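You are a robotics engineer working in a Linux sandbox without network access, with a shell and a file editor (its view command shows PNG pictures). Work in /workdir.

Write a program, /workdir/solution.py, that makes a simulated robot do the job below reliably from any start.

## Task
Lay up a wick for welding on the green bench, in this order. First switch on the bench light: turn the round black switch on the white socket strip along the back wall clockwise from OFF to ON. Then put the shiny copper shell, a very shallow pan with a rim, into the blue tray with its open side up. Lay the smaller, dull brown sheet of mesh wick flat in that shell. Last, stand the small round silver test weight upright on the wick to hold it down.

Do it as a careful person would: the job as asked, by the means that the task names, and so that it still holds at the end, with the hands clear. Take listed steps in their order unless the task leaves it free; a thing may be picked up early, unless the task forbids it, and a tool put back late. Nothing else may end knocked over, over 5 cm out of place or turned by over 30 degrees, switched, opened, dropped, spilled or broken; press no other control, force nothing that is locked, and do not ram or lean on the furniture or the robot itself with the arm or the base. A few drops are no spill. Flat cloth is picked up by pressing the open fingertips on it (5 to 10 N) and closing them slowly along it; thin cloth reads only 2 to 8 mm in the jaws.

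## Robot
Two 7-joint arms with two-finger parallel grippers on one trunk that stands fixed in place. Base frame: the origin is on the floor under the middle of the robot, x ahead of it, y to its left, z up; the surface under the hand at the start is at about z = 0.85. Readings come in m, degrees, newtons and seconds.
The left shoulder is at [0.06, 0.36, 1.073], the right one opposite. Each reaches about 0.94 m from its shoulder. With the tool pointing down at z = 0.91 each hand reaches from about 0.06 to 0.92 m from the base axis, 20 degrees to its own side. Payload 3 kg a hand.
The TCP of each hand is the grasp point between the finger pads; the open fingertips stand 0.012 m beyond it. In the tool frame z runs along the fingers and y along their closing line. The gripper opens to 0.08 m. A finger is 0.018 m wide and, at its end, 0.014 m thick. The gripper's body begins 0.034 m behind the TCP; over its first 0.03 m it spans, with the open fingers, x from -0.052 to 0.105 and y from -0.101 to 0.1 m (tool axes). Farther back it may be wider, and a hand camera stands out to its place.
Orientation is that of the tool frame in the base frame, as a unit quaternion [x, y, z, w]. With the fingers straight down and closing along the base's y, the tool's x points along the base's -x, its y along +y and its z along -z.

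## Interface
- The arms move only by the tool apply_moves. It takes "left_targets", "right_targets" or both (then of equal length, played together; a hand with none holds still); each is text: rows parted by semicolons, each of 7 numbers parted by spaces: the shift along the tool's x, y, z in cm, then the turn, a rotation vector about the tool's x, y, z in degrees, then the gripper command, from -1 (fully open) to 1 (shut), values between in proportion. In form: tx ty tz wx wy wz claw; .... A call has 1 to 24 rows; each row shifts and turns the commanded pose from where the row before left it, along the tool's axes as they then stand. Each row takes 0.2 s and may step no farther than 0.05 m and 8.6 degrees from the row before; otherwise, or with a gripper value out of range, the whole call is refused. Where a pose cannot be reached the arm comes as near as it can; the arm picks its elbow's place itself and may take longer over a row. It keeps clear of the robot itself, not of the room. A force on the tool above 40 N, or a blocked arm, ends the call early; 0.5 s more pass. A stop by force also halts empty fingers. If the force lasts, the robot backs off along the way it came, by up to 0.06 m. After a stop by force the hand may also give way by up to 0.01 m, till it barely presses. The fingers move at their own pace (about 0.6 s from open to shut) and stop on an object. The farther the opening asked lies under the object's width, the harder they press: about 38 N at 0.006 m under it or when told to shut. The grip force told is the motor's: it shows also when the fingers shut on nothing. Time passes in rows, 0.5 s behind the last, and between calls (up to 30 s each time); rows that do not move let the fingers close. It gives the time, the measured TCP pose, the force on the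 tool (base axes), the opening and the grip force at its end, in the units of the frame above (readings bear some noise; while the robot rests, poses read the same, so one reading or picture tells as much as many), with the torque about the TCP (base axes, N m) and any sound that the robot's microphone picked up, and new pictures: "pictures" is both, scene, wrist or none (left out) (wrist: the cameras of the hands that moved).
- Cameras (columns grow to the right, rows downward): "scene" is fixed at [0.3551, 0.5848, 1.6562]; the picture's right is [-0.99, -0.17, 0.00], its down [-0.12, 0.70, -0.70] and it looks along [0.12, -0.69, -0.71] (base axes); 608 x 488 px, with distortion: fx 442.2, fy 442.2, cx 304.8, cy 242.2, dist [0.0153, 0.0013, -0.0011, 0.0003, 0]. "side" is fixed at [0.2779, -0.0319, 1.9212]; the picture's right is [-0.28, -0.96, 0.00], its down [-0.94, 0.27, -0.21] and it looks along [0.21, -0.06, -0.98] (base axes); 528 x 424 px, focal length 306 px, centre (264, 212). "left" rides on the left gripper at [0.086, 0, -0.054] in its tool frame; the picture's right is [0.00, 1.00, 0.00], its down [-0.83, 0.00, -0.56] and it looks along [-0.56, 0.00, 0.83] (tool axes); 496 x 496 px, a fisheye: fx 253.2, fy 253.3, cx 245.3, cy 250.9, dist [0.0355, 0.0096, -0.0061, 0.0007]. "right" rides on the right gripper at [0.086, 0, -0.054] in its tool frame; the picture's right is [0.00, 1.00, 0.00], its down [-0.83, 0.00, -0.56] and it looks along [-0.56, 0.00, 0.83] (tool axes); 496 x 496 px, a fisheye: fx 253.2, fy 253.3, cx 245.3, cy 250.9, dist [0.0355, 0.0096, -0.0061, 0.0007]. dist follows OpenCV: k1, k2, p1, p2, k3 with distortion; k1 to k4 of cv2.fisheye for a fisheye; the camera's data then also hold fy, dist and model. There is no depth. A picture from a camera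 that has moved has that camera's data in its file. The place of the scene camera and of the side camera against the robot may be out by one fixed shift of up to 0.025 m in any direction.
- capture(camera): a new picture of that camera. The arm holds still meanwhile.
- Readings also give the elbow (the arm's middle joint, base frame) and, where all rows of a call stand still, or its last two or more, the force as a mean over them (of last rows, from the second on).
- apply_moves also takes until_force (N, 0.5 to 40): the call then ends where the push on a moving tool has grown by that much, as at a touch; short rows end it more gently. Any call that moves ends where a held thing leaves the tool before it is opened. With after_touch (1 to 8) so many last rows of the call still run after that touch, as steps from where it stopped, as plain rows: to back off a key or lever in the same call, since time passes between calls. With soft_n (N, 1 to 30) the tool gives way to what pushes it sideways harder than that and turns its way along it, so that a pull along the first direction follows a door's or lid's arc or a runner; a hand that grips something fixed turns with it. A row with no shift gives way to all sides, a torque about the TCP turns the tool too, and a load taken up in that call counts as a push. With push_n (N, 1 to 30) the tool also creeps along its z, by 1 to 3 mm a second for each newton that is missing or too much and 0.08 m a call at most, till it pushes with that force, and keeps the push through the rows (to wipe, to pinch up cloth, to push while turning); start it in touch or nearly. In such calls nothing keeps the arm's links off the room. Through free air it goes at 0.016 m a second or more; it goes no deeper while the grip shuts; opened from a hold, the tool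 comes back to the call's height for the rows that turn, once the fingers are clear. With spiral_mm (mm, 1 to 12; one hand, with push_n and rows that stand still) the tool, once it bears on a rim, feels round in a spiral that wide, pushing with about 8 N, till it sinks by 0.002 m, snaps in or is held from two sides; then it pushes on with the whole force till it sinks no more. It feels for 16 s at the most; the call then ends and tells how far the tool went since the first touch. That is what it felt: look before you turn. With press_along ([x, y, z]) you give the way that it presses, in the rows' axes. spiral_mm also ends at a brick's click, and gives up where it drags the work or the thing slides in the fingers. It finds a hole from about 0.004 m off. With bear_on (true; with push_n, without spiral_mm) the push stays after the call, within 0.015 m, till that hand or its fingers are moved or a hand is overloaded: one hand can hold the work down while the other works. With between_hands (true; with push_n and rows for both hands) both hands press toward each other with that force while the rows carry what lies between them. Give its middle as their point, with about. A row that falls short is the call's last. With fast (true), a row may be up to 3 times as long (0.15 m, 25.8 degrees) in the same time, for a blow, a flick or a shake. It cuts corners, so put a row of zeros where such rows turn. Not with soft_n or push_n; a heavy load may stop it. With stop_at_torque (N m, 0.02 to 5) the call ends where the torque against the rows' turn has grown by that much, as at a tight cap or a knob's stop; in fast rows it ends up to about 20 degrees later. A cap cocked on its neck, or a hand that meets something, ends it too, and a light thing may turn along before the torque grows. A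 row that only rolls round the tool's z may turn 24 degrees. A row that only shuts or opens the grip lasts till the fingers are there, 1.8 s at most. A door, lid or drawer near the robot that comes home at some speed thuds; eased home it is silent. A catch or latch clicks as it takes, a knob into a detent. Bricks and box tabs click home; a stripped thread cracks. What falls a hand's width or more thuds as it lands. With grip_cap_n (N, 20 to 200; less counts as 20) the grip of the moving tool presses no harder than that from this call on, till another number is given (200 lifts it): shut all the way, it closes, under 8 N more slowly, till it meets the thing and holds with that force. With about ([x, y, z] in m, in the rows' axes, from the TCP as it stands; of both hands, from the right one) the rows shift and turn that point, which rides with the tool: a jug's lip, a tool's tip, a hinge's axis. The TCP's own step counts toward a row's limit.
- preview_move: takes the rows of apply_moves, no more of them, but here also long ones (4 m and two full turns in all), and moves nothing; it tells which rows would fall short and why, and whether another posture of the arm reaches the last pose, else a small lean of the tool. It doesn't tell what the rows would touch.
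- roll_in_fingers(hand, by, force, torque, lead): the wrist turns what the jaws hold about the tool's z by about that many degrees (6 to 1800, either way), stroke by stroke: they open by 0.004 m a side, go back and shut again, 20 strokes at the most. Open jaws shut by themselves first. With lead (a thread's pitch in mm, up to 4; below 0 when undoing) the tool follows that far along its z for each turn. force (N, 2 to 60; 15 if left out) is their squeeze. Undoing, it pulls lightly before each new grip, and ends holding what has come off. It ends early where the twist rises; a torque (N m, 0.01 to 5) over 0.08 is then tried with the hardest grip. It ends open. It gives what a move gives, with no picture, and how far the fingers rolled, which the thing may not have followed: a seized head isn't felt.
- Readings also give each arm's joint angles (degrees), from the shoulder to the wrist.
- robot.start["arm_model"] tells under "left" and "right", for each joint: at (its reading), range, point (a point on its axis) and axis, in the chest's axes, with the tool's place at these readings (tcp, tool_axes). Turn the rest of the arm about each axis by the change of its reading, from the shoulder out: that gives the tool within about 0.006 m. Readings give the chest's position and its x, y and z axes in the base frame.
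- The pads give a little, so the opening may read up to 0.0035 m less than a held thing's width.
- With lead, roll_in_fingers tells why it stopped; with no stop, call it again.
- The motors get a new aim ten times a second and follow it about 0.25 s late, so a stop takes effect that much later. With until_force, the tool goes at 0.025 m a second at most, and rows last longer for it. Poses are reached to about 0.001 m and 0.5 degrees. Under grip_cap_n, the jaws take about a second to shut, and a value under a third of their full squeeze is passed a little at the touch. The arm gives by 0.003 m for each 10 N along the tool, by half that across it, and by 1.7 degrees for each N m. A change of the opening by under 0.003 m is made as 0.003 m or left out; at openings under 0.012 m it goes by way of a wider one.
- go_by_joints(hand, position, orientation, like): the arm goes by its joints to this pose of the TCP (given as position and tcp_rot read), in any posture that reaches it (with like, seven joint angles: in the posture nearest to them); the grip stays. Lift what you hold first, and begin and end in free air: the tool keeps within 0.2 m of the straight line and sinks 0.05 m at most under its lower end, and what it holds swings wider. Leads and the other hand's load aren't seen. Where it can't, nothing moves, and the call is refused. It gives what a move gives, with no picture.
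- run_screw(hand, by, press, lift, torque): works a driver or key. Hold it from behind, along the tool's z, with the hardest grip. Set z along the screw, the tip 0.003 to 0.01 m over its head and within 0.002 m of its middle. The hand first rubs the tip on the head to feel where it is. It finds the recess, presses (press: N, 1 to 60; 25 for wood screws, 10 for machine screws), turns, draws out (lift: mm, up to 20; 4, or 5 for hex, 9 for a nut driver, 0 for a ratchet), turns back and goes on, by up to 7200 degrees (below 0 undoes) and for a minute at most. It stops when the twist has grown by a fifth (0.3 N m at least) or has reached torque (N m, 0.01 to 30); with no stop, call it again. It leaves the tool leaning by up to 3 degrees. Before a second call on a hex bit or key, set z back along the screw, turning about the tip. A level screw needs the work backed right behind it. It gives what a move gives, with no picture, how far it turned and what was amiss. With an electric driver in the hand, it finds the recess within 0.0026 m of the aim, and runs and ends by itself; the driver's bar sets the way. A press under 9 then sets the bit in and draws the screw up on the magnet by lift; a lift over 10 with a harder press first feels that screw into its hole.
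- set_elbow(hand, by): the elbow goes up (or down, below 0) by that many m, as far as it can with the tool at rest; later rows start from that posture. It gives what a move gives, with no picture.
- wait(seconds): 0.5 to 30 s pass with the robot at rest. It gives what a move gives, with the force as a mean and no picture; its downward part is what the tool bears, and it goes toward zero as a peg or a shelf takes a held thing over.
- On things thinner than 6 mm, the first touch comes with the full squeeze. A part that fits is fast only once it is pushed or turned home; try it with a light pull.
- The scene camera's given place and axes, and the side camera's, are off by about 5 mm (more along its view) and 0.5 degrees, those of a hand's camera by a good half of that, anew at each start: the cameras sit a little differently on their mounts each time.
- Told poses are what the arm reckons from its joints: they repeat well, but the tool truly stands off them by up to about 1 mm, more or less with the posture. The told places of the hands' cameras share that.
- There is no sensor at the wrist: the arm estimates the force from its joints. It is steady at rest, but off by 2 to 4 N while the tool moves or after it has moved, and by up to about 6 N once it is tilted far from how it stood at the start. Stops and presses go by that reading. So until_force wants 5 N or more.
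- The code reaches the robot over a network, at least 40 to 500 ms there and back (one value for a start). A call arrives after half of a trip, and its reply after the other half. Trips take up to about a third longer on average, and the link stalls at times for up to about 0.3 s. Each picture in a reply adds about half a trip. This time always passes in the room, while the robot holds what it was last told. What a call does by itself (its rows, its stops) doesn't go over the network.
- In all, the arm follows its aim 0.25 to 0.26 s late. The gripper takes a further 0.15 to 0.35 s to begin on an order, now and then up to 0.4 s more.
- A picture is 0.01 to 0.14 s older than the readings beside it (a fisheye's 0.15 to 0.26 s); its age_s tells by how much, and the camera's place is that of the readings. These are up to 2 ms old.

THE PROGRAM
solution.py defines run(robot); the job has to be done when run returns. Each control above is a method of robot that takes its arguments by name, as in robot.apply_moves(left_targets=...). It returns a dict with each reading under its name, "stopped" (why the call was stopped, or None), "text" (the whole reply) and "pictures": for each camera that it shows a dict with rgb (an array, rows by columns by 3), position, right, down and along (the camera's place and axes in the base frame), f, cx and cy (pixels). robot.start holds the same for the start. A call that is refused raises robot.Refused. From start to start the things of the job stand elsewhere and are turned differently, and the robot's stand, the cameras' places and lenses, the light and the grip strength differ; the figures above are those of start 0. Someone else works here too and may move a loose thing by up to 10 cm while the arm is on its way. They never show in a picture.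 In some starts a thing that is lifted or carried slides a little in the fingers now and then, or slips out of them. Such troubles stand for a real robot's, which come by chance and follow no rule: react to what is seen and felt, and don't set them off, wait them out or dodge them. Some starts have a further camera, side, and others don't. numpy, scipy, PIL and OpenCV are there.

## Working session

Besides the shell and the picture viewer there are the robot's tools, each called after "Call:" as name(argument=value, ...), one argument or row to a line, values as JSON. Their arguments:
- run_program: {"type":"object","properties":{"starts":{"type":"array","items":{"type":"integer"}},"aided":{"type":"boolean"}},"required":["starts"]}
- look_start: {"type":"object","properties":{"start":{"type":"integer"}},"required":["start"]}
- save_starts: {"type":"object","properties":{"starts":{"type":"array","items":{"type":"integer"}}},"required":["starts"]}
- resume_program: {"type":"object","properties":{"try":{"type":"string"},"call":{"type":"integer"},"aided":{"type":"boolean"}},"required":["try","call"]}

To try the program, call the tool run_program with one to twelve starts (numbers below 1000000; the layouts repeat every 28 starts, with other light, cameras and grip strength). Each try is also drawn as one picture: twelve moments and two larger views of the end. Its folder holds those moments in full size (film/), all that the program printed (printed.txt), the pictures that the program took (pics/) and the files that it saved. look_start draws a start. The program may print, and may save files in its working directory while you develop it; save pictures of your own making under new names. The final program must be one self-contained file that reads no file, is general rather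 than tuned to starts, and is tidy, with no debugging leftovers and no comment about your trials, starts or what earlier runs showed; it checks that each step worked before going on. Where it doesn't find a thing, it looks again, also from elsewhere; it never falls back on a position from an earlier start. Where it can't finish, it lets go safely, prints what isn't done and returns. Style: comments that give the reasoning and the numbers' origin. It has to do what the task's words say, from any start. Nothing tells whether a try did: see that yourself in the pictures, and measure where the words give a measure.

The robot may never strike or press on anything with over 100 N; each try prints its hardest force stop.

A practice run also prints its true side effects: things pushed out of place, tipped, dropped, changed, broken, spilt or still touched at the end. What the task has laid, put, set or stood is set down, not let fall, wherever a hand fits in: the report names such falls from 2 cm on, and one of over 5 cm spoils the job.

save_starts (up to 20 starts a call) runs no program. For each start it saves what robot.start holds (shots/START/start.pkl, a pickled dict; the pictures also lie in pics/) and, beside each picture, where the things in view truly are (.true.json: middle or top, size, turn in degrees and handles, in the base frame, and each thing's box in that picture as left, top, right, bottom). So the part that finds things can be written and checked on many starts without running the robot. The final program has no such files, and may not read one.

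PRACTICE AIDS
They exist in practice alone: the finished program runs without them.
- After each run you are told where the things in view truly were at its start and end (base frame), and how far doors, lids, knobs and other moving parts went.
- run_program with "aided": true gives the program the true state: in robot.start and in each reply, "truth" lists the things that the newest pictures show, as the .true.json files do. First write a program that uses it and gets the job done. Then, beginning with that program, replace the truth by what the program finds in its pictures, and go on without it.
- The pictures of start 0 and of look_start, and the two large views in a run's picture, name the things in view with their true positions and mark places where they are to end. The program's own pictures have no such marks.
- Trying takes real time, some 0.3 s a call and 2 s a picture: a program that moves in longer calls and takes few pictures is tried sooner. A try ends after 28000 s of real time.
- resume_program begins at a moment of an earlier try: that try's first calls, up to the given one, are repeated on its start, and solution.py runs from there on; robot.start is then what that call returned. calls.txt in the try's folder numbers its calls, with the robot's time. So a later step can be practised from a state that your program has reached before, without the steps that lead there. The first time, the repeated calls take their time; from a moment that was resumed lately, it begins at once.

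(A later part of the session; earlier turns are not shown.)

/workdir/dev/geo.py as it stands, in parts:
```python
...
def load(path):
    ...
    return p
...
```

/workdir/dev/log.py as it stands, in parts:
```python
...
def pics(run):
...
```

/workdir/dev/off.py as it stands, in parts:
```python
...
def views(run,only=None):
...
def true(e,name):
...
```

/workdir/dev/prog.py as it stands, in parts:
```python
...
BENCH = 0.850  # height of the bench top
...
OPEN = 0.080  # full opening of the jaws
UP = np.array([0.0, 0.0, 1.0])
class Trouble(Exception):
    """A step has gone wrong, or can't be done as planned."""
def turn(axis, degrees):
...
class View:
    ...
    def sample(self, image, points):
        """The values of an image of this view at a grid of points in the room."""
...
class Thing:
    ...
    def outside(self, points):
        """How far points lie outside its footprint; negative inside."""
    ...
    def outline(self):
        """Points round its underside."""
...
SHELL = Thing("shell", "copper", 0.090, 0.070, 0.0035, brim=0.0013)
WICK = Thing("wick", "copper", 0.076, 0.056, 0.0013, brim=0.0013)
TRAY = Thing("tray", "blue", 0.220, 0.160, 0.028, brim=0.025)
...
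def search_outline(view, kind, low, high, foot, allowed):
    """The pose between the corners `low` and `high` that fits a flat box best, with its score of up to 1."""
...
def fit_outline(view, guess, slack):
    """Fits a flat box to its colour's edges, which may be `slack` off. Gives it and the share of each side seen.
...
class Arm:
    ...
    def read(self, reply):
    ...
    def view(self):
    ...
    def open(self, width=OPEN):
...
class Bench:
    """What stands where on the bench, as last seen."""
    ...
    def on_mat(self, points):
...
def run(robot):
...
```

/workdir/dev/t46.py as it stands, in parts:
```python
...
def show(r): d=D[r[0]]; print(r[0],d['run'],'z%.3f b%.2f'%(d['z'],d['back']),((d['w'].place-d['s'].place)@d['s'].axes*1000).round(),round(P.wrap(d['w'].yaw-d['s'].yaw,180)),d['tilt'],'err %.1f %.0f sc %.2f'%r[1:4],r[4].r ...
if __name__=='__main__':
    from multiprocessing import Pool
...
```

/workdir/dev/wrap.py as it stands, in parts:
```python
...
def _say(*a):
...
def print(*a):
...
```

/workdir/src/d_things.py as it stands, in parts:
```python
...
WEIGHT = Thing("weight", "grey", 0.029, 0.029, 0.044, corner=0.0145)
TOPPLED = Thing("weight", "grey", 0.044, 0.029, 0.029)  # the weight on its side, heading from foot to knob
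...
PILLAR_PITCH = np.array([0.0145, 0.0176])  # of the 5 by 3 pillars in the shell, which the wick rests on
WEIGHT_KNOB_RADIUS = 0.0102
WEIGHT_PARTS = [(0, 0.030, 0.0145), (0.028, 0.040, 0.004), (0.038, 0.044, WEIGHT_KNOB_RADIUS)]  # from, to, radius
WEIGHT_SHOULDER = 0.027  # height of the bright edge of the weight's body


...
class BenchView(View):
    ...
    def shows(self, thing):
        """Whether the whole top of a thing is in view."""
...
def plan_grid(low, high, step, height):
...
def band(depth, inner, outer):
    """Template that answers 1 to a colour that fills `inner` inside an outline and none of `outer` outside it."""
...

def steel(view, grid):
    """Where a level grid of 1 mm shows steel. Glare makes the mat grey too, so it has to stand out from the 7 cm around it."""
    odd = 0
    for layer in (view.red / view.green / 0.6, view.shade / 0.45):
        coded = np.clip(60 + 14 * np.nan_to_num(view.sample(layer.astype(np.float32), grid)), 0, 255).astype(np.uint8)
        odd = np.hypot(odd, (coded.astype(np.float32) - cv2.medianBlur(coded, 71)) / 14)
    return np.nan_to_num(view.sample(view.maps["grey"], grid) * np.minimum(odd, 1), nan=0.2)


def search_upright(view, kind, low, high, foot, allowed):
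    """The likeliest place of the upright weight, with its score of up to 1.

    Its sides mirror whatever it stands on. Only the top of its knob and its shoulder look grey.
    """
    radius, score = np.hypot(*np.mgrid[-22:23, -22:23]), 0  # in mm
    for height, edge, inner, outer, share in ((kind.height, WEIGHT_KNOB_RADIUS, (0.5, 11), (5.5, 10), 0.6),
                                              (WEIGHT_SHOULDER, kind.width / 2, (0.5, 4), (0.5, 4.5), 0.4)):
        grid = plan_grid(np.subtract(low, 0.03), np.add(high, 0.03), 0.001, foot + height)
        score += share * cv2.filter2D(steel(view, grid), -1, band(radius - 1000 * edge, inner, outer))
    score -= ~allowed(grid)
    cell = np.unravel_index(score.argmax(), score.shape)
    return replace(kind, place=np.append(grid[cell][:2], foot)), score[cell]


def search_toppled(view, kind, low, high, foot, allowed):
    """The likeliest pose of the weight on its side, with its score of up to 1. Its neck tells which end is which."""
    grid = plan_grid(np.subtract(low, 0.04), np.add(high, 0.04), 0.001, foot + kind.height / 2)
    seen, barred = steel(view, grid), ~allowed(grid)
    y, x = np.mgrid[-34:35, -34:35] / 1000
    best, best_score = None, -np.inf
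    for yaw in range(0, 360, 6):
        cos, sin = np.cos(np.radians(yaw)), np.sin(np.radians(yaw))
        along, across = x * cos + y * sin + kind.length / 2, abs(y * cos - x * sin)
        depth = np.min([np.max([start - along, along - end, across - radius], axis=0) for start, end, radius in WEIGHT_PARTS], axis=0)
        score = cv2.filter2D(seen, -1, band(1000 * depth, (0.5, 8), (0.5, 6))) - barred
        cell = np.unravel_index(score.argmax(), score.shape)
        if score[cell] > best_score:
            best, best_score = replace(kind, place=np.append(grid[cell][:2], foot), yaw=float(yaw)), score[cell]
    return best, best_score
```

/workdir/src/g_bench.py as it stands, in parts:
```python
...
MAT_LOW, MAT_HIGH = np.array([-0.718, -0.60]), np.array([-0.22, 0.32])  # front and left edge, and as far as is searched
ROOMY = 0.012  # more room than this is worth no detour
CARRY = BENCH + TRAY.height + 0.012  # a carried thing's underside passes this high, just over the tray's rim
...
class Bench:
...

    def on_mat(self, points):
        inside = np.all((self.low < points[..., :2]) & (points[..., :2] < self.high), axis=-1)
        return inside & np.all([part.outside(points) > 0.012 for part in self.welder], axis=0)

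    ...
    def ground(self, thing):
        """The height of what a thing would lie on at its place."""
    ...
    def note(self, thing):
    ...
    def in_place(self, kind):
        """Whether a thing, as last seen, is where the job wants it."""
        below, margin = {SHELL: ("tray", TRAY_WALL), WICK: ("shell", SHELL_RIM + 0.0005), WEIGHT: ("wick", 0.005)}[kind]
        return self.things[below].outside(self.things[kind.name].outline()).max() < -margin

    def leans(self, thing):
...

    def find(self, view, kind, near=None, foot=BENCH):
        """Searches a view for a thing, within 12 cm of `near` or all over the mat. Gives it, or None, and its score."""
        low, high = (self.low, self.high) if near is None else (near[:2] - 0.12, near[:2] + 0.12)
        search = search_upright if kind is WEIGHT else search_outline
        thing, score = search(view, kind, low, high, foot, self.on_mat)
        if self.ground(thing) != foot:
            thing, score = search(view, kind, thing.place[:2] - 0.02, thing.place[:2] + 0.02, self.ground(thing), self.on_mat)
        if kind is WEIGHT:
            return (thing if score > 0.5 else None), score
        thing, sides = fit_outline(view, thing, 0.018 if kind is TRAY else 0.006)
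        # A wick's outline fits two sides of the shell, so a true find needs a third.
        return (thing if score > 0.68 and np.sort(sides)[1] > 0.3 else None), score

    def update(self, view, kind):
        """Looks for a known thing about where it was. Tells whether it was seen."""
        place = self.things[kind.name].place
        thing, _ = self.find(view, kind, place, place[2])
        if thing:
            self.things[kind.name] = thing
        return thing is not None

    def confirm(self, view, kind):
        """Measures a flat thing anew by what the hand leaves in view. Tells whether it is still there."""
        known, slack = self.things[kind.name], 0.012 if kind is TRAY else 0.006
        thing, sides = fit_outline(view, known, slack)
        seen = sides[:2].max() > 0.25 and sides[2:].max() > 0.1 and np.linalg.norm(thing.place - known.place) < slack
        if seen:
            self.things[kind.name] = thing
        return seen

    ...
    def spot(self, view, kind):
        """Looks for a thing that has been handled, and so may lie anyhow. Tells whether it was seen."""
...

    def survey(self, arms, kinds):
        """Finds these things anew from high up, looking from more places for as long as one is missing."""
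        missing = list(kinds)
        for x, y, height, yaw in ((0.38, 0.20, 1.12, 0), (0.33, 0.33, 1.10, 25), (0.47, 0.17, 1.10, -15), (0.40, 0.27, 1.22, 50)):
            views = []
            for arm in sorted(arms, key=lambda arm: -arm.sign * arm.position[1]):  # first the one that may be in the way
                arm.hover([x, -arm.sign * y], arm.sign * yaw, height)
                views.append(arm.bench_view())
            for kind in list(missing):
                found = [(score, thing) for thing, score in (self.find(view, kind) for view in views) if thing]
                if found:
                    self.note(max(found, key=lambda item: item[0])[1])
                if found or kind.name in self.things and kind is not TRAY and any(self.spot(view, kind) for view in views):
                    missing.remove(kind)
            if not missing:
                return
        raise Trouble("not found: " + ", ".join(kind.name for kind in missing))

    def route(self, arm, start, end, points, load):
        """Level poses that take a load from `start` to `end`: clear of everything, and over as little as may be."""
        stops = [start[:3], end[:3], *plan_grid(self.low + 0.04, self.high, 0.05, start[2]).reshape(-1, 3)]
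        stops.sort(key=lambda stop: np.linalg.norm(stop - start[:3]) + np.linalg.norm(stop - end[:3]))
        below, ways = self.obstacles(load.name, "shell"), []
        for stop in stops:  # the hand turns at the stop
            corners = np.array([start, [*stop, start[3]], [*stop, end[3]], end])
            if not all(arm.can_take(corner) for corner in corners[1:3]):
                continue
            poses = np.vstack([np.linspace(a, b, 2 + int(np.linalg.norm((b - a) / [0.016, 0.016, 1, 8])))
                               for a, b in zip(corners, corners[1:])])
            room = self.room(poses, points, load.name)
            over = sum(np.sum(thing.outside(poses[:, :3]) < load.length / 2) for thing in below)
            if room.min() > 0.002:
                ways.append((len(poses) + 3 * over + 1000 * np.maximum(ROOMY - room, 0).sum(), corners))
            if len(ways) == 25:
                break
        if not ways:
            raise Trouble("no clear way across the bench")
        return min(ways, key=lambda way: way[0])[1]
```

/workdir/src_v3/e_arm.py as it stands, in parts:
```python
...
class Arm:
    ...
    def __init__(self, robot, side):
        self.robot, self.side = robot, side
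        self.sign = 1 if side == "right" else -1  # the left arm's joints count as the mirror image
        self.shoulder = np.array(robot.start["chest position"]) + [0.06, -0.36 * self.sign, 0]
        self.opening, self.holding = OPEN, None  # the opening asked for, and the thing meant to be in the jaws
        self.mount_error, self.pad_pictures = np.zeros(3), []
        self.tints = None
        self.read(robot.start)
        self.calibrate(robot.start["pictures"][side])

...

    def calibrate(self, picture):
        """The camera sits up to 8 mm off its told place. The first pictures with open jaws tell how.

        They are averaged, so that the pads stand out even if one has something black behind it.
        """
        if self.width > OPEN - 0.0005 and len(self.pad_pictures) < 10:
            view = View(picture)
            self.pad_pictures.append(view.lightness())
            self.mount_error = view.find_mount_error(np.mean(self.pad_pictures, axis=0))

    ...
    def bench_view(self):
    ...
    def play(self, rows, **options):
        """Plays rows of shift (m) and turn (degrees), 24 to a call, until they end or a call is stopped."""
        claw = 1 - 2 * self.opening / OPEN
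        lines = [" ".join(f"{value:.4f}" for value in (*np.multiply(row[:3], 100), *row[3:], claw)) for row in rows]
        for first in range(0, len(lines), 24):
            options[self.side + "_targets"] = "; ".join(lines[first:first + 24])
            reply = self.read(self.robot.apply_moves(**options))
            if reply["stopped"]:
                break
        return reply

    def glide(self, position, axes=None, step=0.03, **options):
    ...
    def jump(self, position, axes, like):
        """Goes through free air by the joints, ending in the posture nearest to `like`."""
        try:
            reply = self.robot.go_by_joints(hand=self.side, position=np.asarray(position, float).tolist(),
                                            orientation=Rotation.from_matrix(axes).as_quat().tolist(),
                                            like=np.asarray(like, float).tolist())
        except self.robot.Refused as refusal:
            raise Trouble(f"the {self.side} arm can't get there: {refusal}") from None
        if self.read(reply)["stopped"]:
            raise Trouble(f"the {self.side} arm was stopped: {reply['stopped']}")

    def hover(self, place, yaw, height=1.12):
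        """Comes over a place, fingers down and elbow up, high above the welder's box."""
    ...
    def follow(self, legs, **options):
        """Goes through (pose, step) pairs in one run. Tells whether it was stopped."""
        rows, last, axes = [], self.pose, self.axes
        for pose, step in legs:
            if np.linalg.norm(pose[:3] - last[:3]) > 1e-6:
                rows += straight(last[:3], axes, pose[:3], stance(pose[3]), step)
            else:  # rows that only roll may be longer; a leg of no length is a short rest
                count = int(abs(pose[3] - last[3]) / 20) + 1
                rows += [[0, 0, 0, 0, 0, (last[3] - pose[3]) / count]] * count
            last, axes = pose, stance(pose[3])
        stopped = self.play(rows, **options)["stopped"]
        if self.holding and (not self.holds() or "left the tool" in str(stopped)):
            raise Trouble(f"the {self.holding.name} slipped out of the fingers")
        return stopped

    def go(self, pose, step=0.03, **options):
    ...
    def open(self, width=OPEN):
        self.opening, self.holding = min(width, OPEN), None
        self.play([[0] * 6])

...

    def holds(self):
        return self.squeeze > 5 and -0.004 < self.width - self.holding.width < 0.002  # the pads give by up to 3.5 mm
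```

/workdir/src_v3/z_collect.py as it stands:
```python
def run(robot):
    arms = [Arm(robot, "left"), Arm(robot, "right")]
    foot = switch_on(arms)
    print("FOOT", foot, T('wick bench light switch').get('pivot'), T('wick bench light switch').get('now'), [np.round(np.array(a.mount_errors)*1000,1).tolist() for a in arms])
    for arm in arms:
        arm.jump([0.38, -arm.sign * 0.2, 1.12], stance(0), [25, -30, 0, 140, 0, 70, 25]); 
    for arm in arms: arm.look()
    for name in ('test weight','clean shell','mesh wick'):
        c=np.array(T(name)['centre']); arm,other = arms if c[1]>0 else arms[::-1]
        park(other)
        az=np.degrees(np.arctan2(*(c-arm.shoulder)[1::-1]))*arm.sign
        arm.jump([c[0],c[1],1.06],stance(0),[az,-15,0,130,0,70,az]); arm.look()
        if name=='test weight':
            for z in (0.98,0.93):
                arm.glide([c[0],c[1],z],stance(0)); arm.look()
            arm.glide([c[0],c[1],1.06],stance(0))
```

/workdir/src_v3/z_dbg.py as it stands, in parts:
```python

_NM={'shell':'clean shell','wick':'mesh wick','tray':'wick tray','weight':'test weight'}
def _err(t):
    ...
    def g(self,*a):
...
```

View /workdir/dev/m.png

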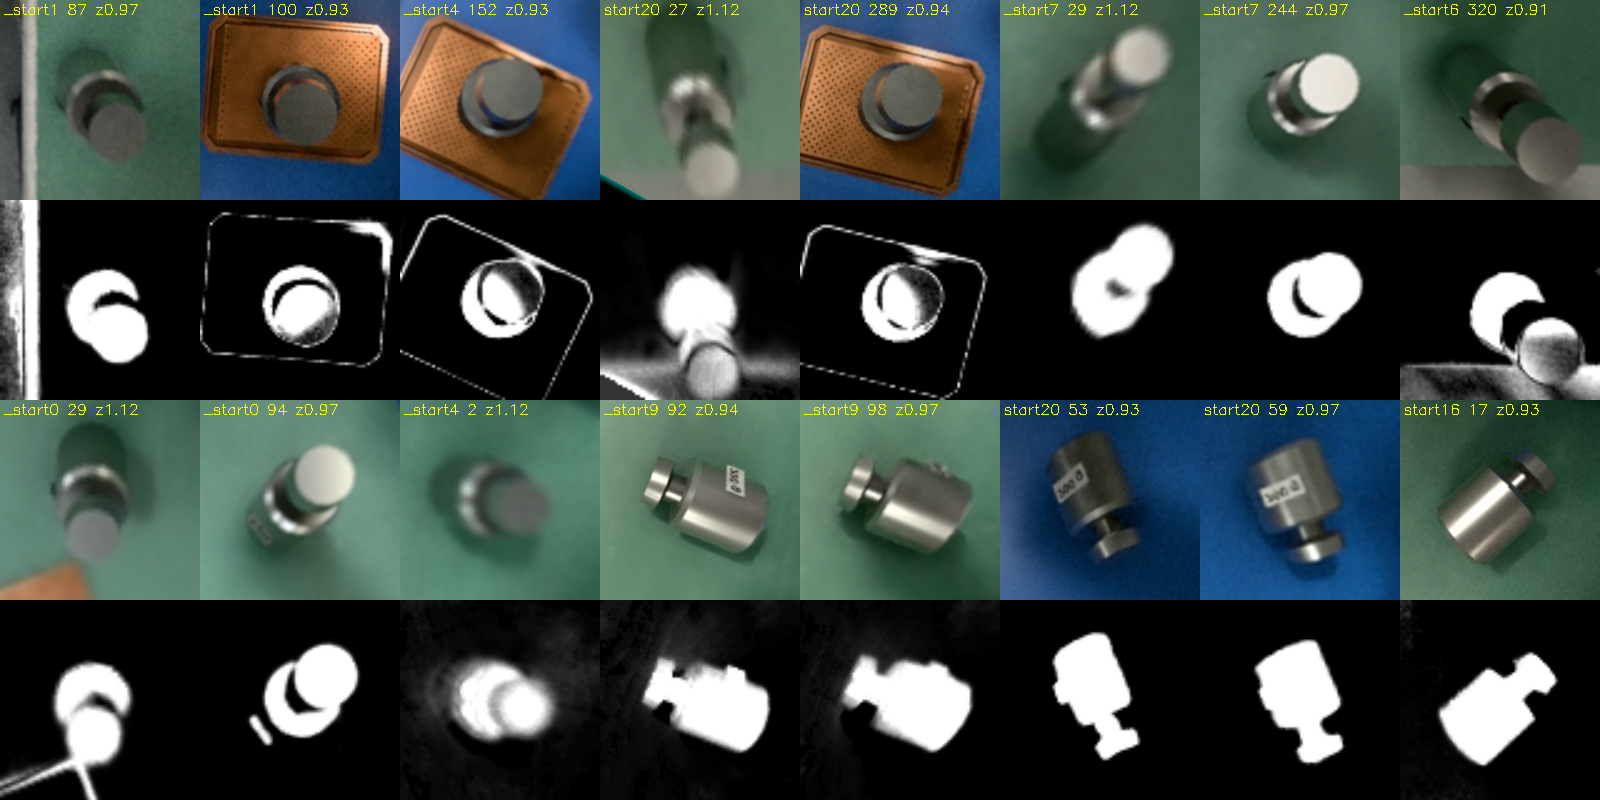

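```bash
cd /workdir && python - <<'E'
s=open('src/d_things.py').read()
s=s.replace('''WEIGHT_KNOB_RADIUS = 0.0102
WEIGHT_PARTS = [(0, 0.030, 0.0145), (0.028, 0.040, 0.004), (0.038, 0.044, WEIGHT_KNOB_RADIUS)]  # from, to, radius
WEIGHT_SHOULDER = 0.027  # height of the bright edge of the weight's body
''','''WEIGHT_PARTS = [(0, 0.030, 0.0145), (0.028, 0.040, 0.004), (0.038, 0.044, 0.0102)]  # body, neck, knob: from, to, radius
WEIGHT_DISCS = [(0.044, 0.0102), (0.027, 0.0145)]  # height and radius of the knob's top and the body's shoulder
''')
i=s.index('def steel')
s=s[:i]+'''def steel(view, grid):
    """Where a level grid of 1 mm shows steel. Glare makes the mat grey too, so it must stand out from the 7 cm around."""
    odd = 0
    for layer in (view.red / view.green / 0.6, view.shade / 0.45, view.maps["grey"]):
        coded = np.clip(60 + 14 * np.nan_to_num(view.sample(layer.astype(np.float32), grid)), 0, 255).astype(np.uint8)
        odd = np.hypot(odd, (coded.astype(np.float32) - cv2.medianBlur(coded, 71)) / 14)
    return np.nan_to_num(view.sample(view.maps["grey"], grid) * np.minimum(odd, 1), nan=0.2)


def search_upright(view, low, high, foot, allowed):
    """The likeliest place of the upright weight, with its score of up to 1.

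    Its sides mirror whatever it stands on. Only the top of its knob and its shoulder look grey.
    """
    distance, score = np.hypot(*np.mgrid[-22:23, -22:23]), 0  # in mm
    for (height, radius), inner, outer, share in zip(WEIGHT_DISCS, (11, 4), ((5.5, 10), (0.5, 4.5)), (0.6, 0.4)):
        grid = plan_grid(np.subtract(low, 0.03), np.add(high, 0.03), 0.001, foot + height)
        score += share * cv2.filter2D(steel(view, grid), -1, band(distance - 1000 * radius, (0.5, inner), outer))
    score -= ~allowed(grid)
    cell = np.unravel_index(score.argmax(), score.shape)
    return replace(WEIGHT, place=np.append(grid[cell][:2], foot)), score[cell]


def outside_toppled(offsets, yaw):
    """How far points lie outside the toppled weight's outline, in mm; `offsets` are taken from its middle."""
    along, across, _ = np.moveaxis(offsets @ turn("z", yaw) + [TOPPLED.length / 2, 0, 0], -1, 0)
    return 1000 * np.min([np.max([start - along, along - end, abs(across) - radius], axis=0)
                          for start, end, radius in WEIGHT_PARTS], axis=0)


def search_weight(view, low, high, foot, allowed):
    """The likeliest pose of the weight, upright or toppled, with its score of up to 1."""
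    upright, score = search_upright(view, low, high, foot, allowed)  # this answers to a toppled one too
    grid = plan_grid(upright.place - 0.065, upright.place + 0.065, 0.001, foot + TOPPLED.height / 2)
    seen, offsets, fits = steel(view, grid), plan_grid((-0.034, -0.034), (0.0345, 0.0345), 0.001, 0), []
    for yaw in range(0, 360, 6):
        fit = cv2.matchTemplate(seen, band(outside_toppled(offsets, yaw), (0.5, 8), (0.5, 6)), cv2.TM_CCORR)
        fits.append((fit.max(), yaw, *np.add(np.unravel_index(fit.argmax(), fit.shape), 34)))
    fit, yaw, row, column = max(fits)
    toppled = replace(TOPPLED, place=np.append(grid[row, column, :2], foot), yaw=float(yaw))
    # Seen at a slant, the two discs of the upright weight make much the same shape. So what decides is whether
    # there is steel where only the toppled one would have it.
    sights = (grid - view.origin) / np.linalg.norm(grid - view.origin, axis=-1, keepdims=True)
    telling = outside_toppled(grid - toppled.place, yaw) < -1
    for height, radius in WEIGHT_DISCS:
        telling &= np.linalg.norm(np.cross(sights, upright.place + height * UP - view.origin), axis=-1) > radius + 0.001
    _say('tell',seen[telling].sum(), telling.sum(), fit, score)
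    return (toppled, fit) if seen[telling].sum() > 0.7 * telling.sum() + 10 else (upright, score)


'''
open('src/d_things.py','w').write(s)
E
sh dev/build.sh src/z_dbg.py; cd dev; cat > t52.py <<'E'
from off import *
import glob,time,pickle
from multiprocessing import Pool
def job(run):
  out=[]; tell=[]
  P._say=lambda *a: tell.append(a[1:])
  for e,a,v in views(run):
    t=e['known'].get('test weight')
    if not t or a.width<0.04: continue
    ly=t['tilt']>45
    c=np.array(t['centre']); foot=c[2]-(0.0145 if ly else 0.022)
    if not v.shows(P.replace(P.WEIGHT,place=np.array([*c[:2],foot]))): continue
    d=c-v.origin
    if np.hypot(*(c-a.position)[:2])>0.1 and a.position[2]<1.05: continue
    sw=np.array(e['known']['wick bench light switch']['centre'])+[0.011,0,0]; ok=P.Bench(sw).on_mat
    u,su=P.search_weight(v,c[:2]-0.1,c[:2]+0.1,foot,ok)
    out.append((run[-11:],e['i'],ly,u.toppled,np.linalg.norm(d),np.degrees(np.arctan2(np.hypot(*d[:2]),-d[2])),c[2],np.linalg.norm((u.place-c)[:2])*1000,*tell[-1]))
  return out
if __name__=='__main__':
  R=sum(Pool(2).map(job,sorted(glob.glob('../runs/02[012]*')+glob.glob('../runs/01[78]*'))),[])
  f=lambda r: print(*r[:4],'d%.2f obl%.0f z%.3f e%.0f tell %.0f/%.0f lying %.2f up %.2f'%r[4:])
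  U=[r for r in R if not r[2]]; L=[r for r in R if r[2]]; print(len(U),len(L))
  key=lambda r:r[8]-0.7*r[9]
  for r in sorted(U,key=key)[-8:]: f(r)
  print()
  for r in sorted(L,key=key)[:8]: f(r)
  print()
  for r in sorted([r for r in U if r[0]!='/021_start6'],key=lambda r:r[-1])[:12]: f(r)
  print()
  for r in sorted(U,key=lambda r:-r[7])[:6]: f(r)
E
python t52.py
```

```text
158 33
021_start20 278 False False d0.13 obl44 z0.872 e2 tell 0/0 lying 0.58 up 0.76
/021_start7 29 False False d0.44 obl46 z0.872 e1 tell 0/0 lying 0.74 up 0.70
/021_start7 247 False False d0.13 obl42 z0.872 e0 tell 0/0 lying 0.52 up 0.73
/020_start0 97 False False d0.12 obl45 z0.872 e2 tell 65/91 lying 0.58 up 0.74
/021_start0 102 False False d0.12 obl45 z0.872 e2 tell 65/91 lying 0.57 up 0.74
017_start20 27 False False d0.50 obl52 z0.872 e25 tell 52/69 lying 0.55 up 0.46
022_start20 4 False False d0.50 obl52 z0.872 e27 tell 53/69 lying 0.48 up 0.43
/020_start1 27 False True d0.31 obl13 z0.872 e11 tell 141/168 lying 0.49 up 0.63

022_start20 51 True True d0.23 obl51 z0.870 e10 tell 73/87 lying 0.72 up 0.55
022_start20 64 True True d0.39 obl39 z0.870 e6 tell 170/222 lying 0.81 up 0.54
022_start20 53 True True d0.13 obl25 z0.870 e2 tell 88/102 lying 0.82 up 0.66
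022_start20 57 True True d0.21 obl7 z0.870 e2 tell 125/155 lying 0.86 up 0.86
/022_start6 17 True True d0.12 obl12 z0.865 e2 tell 110/123 lying 0.88 up 0.78
022_start18 35 True True d0.13 obl13 z0.865 e2 tell 115/129 lying 0.88 up 0.81
/022_start6 23 True True d0.18 obl29 z0.865 e5 tell 101/108 lying 0.81 up 0.58
022_start16 23 True True d0.17 obl29 z0.865 e5 tell 99/104 lying 0.80 up 0.58

017_start17 29 False False d0.35 obl28 z0.872 e9 tell 115/254 lying 0.35 up 0.38
017_start17 53 False False d0.35 obl28 z0.872 e9 tell 87/165 lying 0.35 up 0.40
/022_start1 6 False False d0.36 obl39 z0.872 e4 tell 3/11 lying 0.44 up 0.41
022_start20 4 False False d0.50 obl52 z0.872 e27 tell 53/69 lying 0.48 up 0.43
/022_start1 14 False False d0.46 obl28 z0.872 e7 tell 50/93 lying 0.41 up 0.44
017_start20 27 False False d0.50 obl52 z0.872 e25 tell 52/69 lying 0.55 up 0.46
/022_start1 16 False False d0.63 obl51 z0.872 e2 tell 35/69 lying 0.34 up 0.46
021_start20 27 False False d0.50 obl52 z0.872 e26 tell 50/82 lying 0.53 up 0.47
/022_start1 2 False False d0.31 obl13 z0.872 e2 tell 38/165 lying 0.41 up 0.50
017_start19 68 False False d0.11 obl43 z0.872 e0 tell 0/3 lying 0.56 up 0.55
018_start18 4 False False d0.45 obl48 z0.872 e3 tell 0/2 lying 0.57 up 0.55
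022_start18 4 False False d0.45 obl48 z0.872 e3 tell 1/2 lying 0.58 up 0.56

022_start20 4 False False d0.50 obl52 z0.872 e27 tell 53/69 lying 0.48 up 0.43
021_start20 27 False False d0.50 obl52 z0.872 e26 tell 50/82 lying 0.53 up 0.47
017_start20 27 False False d0.50 obl52 z0.872 e25 tell 52/69 lying 0.55 up 0.46
/020_start1 27 False True d0.31 obl13 z0.872 e11 tell 141/168 lying 0.49 up 0.63
017_start17 29 False False d0.35 obl28 z0.872 e9 tell 115/254 lying 0.35 up 0.38
017_start17 53 False False d0.35 obl28 z0.872 e9 tell 87/165 lying 0.35 up 0.40
```

```bash
cd /workdir/dev; python t53.py "020_start1:27,29 022_start1:2,4,6,14 017_start17:27,29 021_start20:27,29 017_start19:68 018_start18:2,4 020_start0:97 020_start1:100 020_start4:152"
```

```text
(no output)
```

View /workdir/dev/m.png

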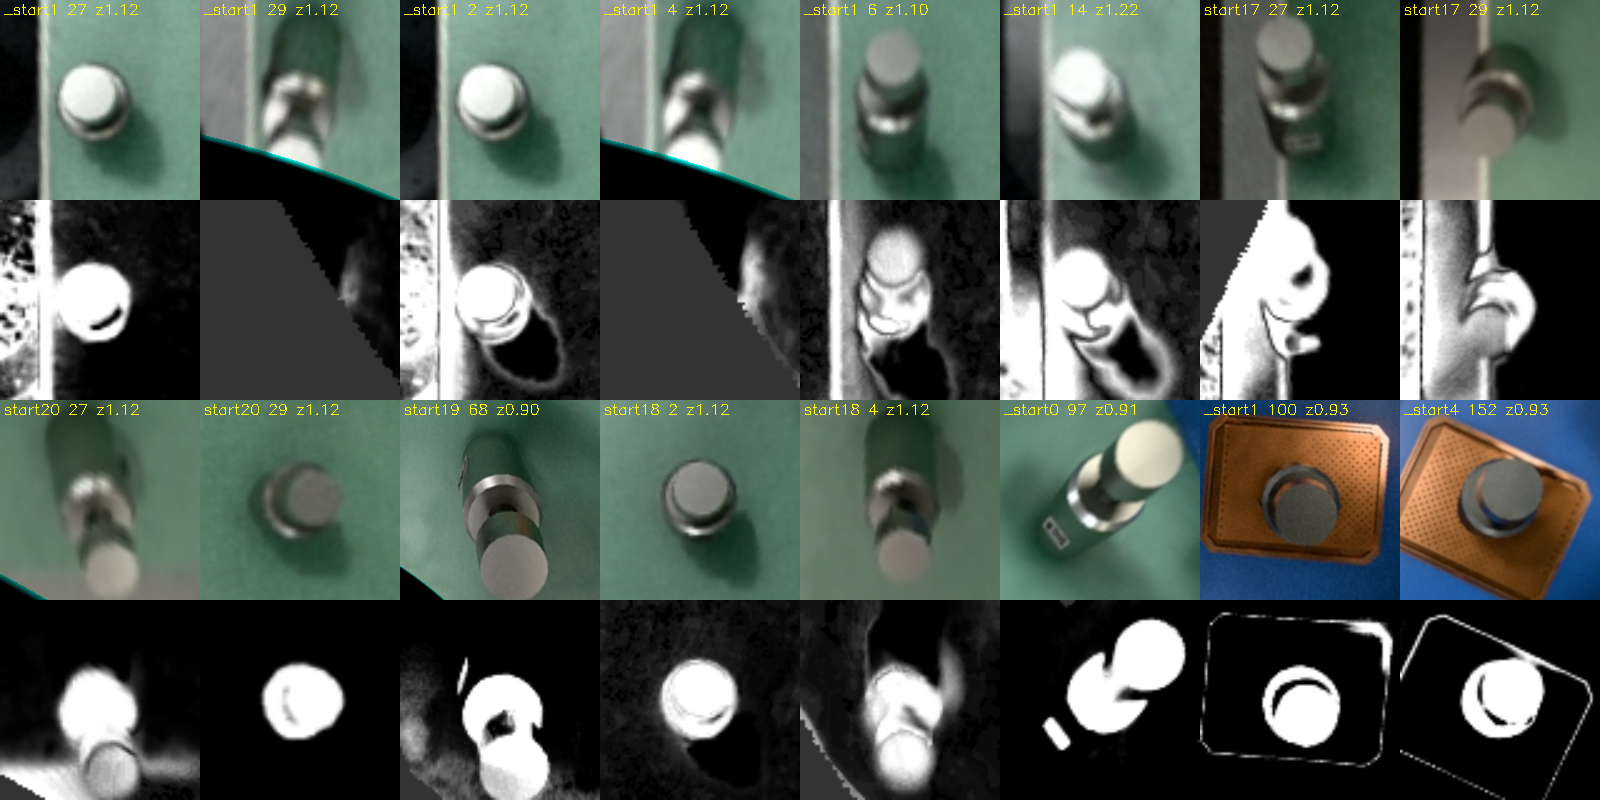

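```bash
cd /workdir && python - <<'E'
s=open('src/d_things.py').read()
s=s.replace('''    _say('tell',seen[telling].sum(), telling.sum(), fit, score)
    return (toppled, fit) if seen[telling].sum() > 0.7 * telling.sum() + 10 else (upright, score)
''','''    lies = fit > max(0.55, score - 0.1) and seen[telling].sum() > 0.7 * telling.sum() + 10
    return (toppled, fit) if lies else (upright, score)
''')
open('src/d_things.py','w').write(s)
E
sh dev/build.sh src/z_dbg.py; cd dev; cat > t54.py <<'E'
from off import *
import glob,time,pickle
from multiprocessing import Pool
def job(run):
  out=[]
  for e,a,v in views(run):
    t=e['known'].get('test weight')
    if not t or a.position[2]<1.05: continue
    c=np.array(t['centre'])
    if c[2]>0.875: continue
    b=P.Bench(np.array(e['known']['wick bench light switch']['centre'])+[0.011,0,0])
    u,su=P.search_upright(v,b.low,b.high,0.85,lambda g:b.on_mat(g)&(np.linalg.norm(g[...,:2]-c[:2],axis=-1)>0.06))
    w,sw=P.search_upright(v,c[:2]-0.001,c[:2]+0.001,0.85,b.on_mat)
    out.append((run[-11:],e['i'],a.side[0],su,*u.place[:2],sw,*c[:2],np.linalg.norm(w.place[:2]-c[:2])*1000))
  return out
if __name__=='__main__':
  runs=[r for r in sorted(glob.glob('../runs/0*')) if int(r[8:11]) in range(9,23) and glob.glob(r+'/log.pkl')]
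  R=sum(Pool(2).map(job,runs),[]); print(len(R))
  f=lambda r: print(*r[:3],'false %.2f at %.3f %.3f | true %.2f at %.3f %.3f e%.0f'%r[3:])
  for r in sorted(R,key=lambda r:-r[3])[:14]: f(r)
  print(np.percentile([r[6] for r in R],[5,25,50,75,95]).round(2))
E
time python t54.py 2>&1 | tail -22
```

```text
265
017_start19 27 r false 0.59 at 0.546 -0.158 | true 0.31 at 0.298 0.170 e31
/009_start6 43 r false 0.58 at 0.546 -0.157 | true -0.00 at 0.339 0.199 e44
015_start15 41 l false 0.57 at 0.542 -0.105 | true 0.03 at 0.323 0.024 e34
/011_start1 102 l false 0.56 at 0.559 -0.055 | true 0.41 at 0.257 0.145 e3
012_start11 65 r false 0.55 at 0.546 -0.115 | true 0.70 at 0.357 -0.026 e4
012_start12 29 r false 0.55 at 0.546 -0.115 | true 0.34 at 0.302 0.179 e25
015_start13 29 l false 0.55 at 0.549 -0.104 | true 0.66 at 0.497 0.023 e3
/011_start1 116 l false 0.54 at 0.557 -0.065 | true 0.04 at 0.257 0.145 e18
/022_start1 14 l false 0.54 at 0.559 -0.054 | true 0.42 at 0.257 0.145 e6
016_start13 4 r false 0.54 at 0.546 -0.160 | true 0.69 at 0.497 0.023 e4
017_start18 29 l false 0.54 at 0.552 -0.105 | true 0.89 at 0.304 0.139 e1
016_start13 2 l false 0.54 at 0.549 -0.103 | true 0.65 at 0.497 0.023 e2
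/012_start2 29 r false 0.54 at 0.546 -0.276 | true 0.68 at 0.291 0.099 e3
012_start12 82 r false 0.54 at 0.546 -0.115 | true 0.35 at 0.302 0.179 e24
[0.01 0.37 0.64 0.7  0.94]
real	2m21.620s
user	4m21.996s
sys	0m8.674s
```

```bash
cd /workdir && python - <<'E'
import glob,json
t=set()
for f in glob.glob('shots/*/pics/*scene*.true.json'):
    d=json.load(open(f)); d=d if isinstance(d,list) else d.get('things',d)
    for x in d:
        if x['name']=='clean shell': t.add((int(f.split('/')[1])%28,x.get('tilt')))
print(len(t),{b for a,b in t})
E
cd dev; cat > t55.py <<'E'
from off import *
import glob,re
V=[]
for run in sorted(glob.glob('../runs/022*')):
  for e,a,v in views(run):
    t=e['known'].get('test weight')
    if not t or t['tilt']<45: continue
    c=np.array(t['centre']); foot=c[2]-0.0145
    if v.shows(P.replace(P.WEIGHT,place=np.array([*c[:2],foot]))) and np.linalg.norm(c-v.origin)<0.25: V.append((v,c,foot))
for dz in (0,0.004,0.007,0.01):
    E=[]
    for v,c,foot in V:
        u,s=P.search_weight(v,c[:2]-0.01,c[:2]+0.01,foot+dz,lambda g:g[...,0]>0)
        E.append([*((u.place-c)@u.axes)[:2]*1000,s*100,u.toppled])
    E=np.array(E); print(dz,E.mean(0).round(1),E.std(0).round(1),abs(E).max(0).round(1))
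E
python t55.py
```

```text
28 {0}
0 [-2.6  0.9 84.   1. ] [2.3 1.2 5.3 0. ] [ 9.8  3.7 90.3  1. ]
0.004 [-2.7  1.3 83.3  0.9] [3.2 5.1 7.9 0.3] [15.  24.  91.2  1. ]
0.007 [ 0.  -1.9 83.1  0.9] [8.5 8.2 7.5 0.3] [40.  40.  89.7  1. ]
0.01 [-1.9  0.8 80.8  0.8] [3.7 8.2 9.9 0.4] [17.  34.  88.5  1. ]
```

```bash
cd /workdir && python - <<'E'
def sub(path,pairs):
    s=open(path).read()
    for a,b in pairs:
        assert s.count(a)==1,(path,a,s.count(a))
        s=s.replace(a,b)
    open(path,'w').write(s)

sub('src/e_arm.py',[
('''    def calibrate(self, picture):''','''    def call(self, control, **arguments):
        try:
            return self.read(control(**arguments))
        except self.robot.Refused as refusal:
            raise Trouble(f"a move of the {self.side} arm was refused: {refusal}") from None

    def calibrate(self, picture):'''),
('''            reply = self.read(self.robot.apply_moves(**options))
            if reply["stopped"]:
                break
        return reply
''','''            reply = self.call(self.robot.apply_moves, **options)
            if reply["stopped"]:
                break
        if self.load and not self.holds(self.load):
            name, self.load = self.load.name, None
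            raise Trouble(f"the {name} slipped out of the fingers")
        return reply
'''),
('''        try:
            reply = self.robot.go_by_joints(hand=self.side, position=np.asarray(position, float).tolist(),
                                            orientation=Rotation.from_matrix(axes).as_quat().tolist(),
                                            like=np.asarray(like, float).tolist())
        except self.robot.Refused as refusal:
            raise Trouble(f"the {self.side} arm can't get there: {refusal}") from None
        if self.read(reply)["stopped"]:
''','''        reply = self.call(self.robot.go_by_joints, hand=self.side, position=np.asarray(position, float).tolist(),
                          orientation=Rotation.from_matrix(axes).as_quat().tolist(), like=np.asarray(like, float).tolist())
        if reply["stopped"]:
'''),
('''        stopped = self.play(rows, **options)["stopped"]
        if self.holding and (not self.holds() or "left the tool" in str(stopped)):
            raise Trouble(f"the {self.holding.name} slipped out of the fingers")
        return stopped
''','''        return self.play(rows, **options)["stopped"]
'''),
('self.opening, self.holding = OPEN, None  # the opening asked for, and the thing meant to be in the jaws','self.opening, self.load = OPEN, None  # the opening asked for, and the thing in the jaws'),
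('self.opening, self.holding = min(width, OPEN), None','self.opening, self.load = min(width, OPEN), None'),
('''    def holds(self):
        return self.squeeze > 5 and -0.004 < self.width - self.holding.width < 0.002  # the pads give by up to 3.5 mm
''','''    def holds(self, load):
        return self.squeeze > 5 and -0.004 < self.width - load.span < 0.002  # the pads give by up to 3.5 mm
'''),
])

s=open('src/g_bench.py').read()
i=s.index('    def find(self'); j=s.index('    def update(self')
s=s[:i]+'''    def find(self, view, kind, near=None, foot=BENCH):
        """Searches a view for a thing, within 12 cm of `near` or all over the mat. Gives it, or None, and its score."""
        def search(low, high, foot):
            if kind is WEIGHT:  # the welder's fittings are of steel too
                return search_weight(view, low, high, foot, lambda points: self.on_mat(points, 0.028))
            return search_outline(view, kind, low, high, foot, self.on_mat)

        thing, score = search(self.low, self.high, foot) if near is None else search(near - 0.12, near + 0.12, foot)
        if self.ground(thing) != foot:
            thing, score = search(thing.place - 0.02, thing.place + 0.02, self.ground(thing))
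        if kind is WEIGHT:
            return (thing if score > 0.5 else None), score
        thing, sides = fit_outline(view, thing, 0.018 if kind is TRAY else 0.006)
        # A wick's outline fits two sides of the shell, so a true find needs a third.
        return (thing if score > 0.68 and np.sort(sides)[1] > 0.3 else None), score

'''+s[j:]
i=s.index('    def survey(self'); j=s.index('    def route(self')
s=s[:i]+'''    def survey(self, arms, kinds):
        """Finds these things anew from high up, looking from more places for as long as one is missing or in doubt."""
        scores = dict.fromkeys(kinds, 0)
        for x, y, height, yaw in LOOKOUTS:
            views = []
            for arm in sorted(arms, key=lambda arm: -arm.sign * arm.position[1]):  # first the one that may be in the way
                arm.hover([x, -arm.sign * y], arm.sign * yaw, height)
                views.append(arm.bench_view())
            for kind in [kind for kind in kinds if scores[kind] < 0.65]:
                for thing, score in [self.find(view, kind) for view in views]:
                    if thing and score > scores[kind]:
                        scores[kind] = score
                        self.note(thing)
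                if (not scores[kind] and kind in (SHELL, WICK) and kind.name in self.things
                        and any(self.spot(view, kind) for view in views)):
                    scores[kind] = 1
            if min(scores.values()) >= 0.65:
                break
        if not all(scores.values()):
            raise Trouble("not found: " + ", ".join(kind.name for kind in kinds if not scores[kind]))

'''+s[j:]
open('src/g_bench.py','w').write(s)
sub('src/g_bench.py',[
('''    def on_mat(self, points):''','''    def on_mat(self, points, from_welder=0.012):'''),
('part.outside(points) > 0.012 for','part.outside(points) > from_welder for'),
('''ROOMY = 0.012''','''# Where the left hand looks over the bench from: x, y, z, yaw. The right hand takes the mirror image.
LOOKOUTS = [(0.38, 0.20, 1.12, 0), (0.29, 0.17, 1.08, 0), (0.33, 0.33, 1.10, 25), (0.47, 0.17, 1.10, -15), (0.40, 0.27, 1.22, 50)]
ROOMY = 0.012'''),
('''        """Measures a flat thing anew by what the hand leaves in view. Tells whether it is still there."""
        known, slack = self.things[kind.name], 0.012 if kind is TRAY else 0.006
        thing, sides = fit_outline(view, known, slack)
        seen = sides[:2].max() > 0.25 and sides[2:].max() > 0.1 and np.linalg.norm(thing.place - known.place) < slack
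        if seen:
            self.things[kind.name] = thing
''','''        """Measures a thing anew where only part of it may show well. Tells whether it is still there."""
        known, slack = self.things[kind.name], 0.012 if kind is TRAY else 0.006
        if kind is WEIGHT:
            thing, score = search_weight(view, known.place, known.place, known.place[2],
                                         lambda points: np.linalg.norm((points - known.place)[..., :2], axis=-1) < slack)
            seen = score > 0.3
        else:
            thing, sides = fit_outline(view, known, slack)
            seen = sides[:2].max() > 0.25 and sides[2:].max() > 0.1 and np.linalg.norm(thing.place - known.place) < slack
        if seen and not (known.toppled or thing.toppled):  # its outline is good only from straight above
            self.things[kind.name] = thing
'''),
('''        return self.things[below].outside(self.things[kind.name].outline()).max() < -margin
''','''        thing = self.things[kind.name]
        return self.things[below].outside(thing.outline()).max() < -margin and not thing.toppled
'''),
])
E
grep -n "holding\|holds()" src/*.py dev/x_drop.py | cut -c1-140
```

```text
src/h_job.py:137:        arm.holding = kind
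src/h_job.py:138:        if not arm.holds():
src/h_job.py:139:            arm.opening, arm.holding = arm.width, None  # the tips may stand on it, so they are lifted before they part
src/h_job.py:197:        if not self.arm.holds():
src/h_job.py:267:            if arm.holds():
dev/x_drop.py:6:    arm=self.arm; k=arm.holding
dev/x_drop.py:20:    arm.open(k.width+0.01); arm.holding=k; arm.play([[0]*6]*2)
```

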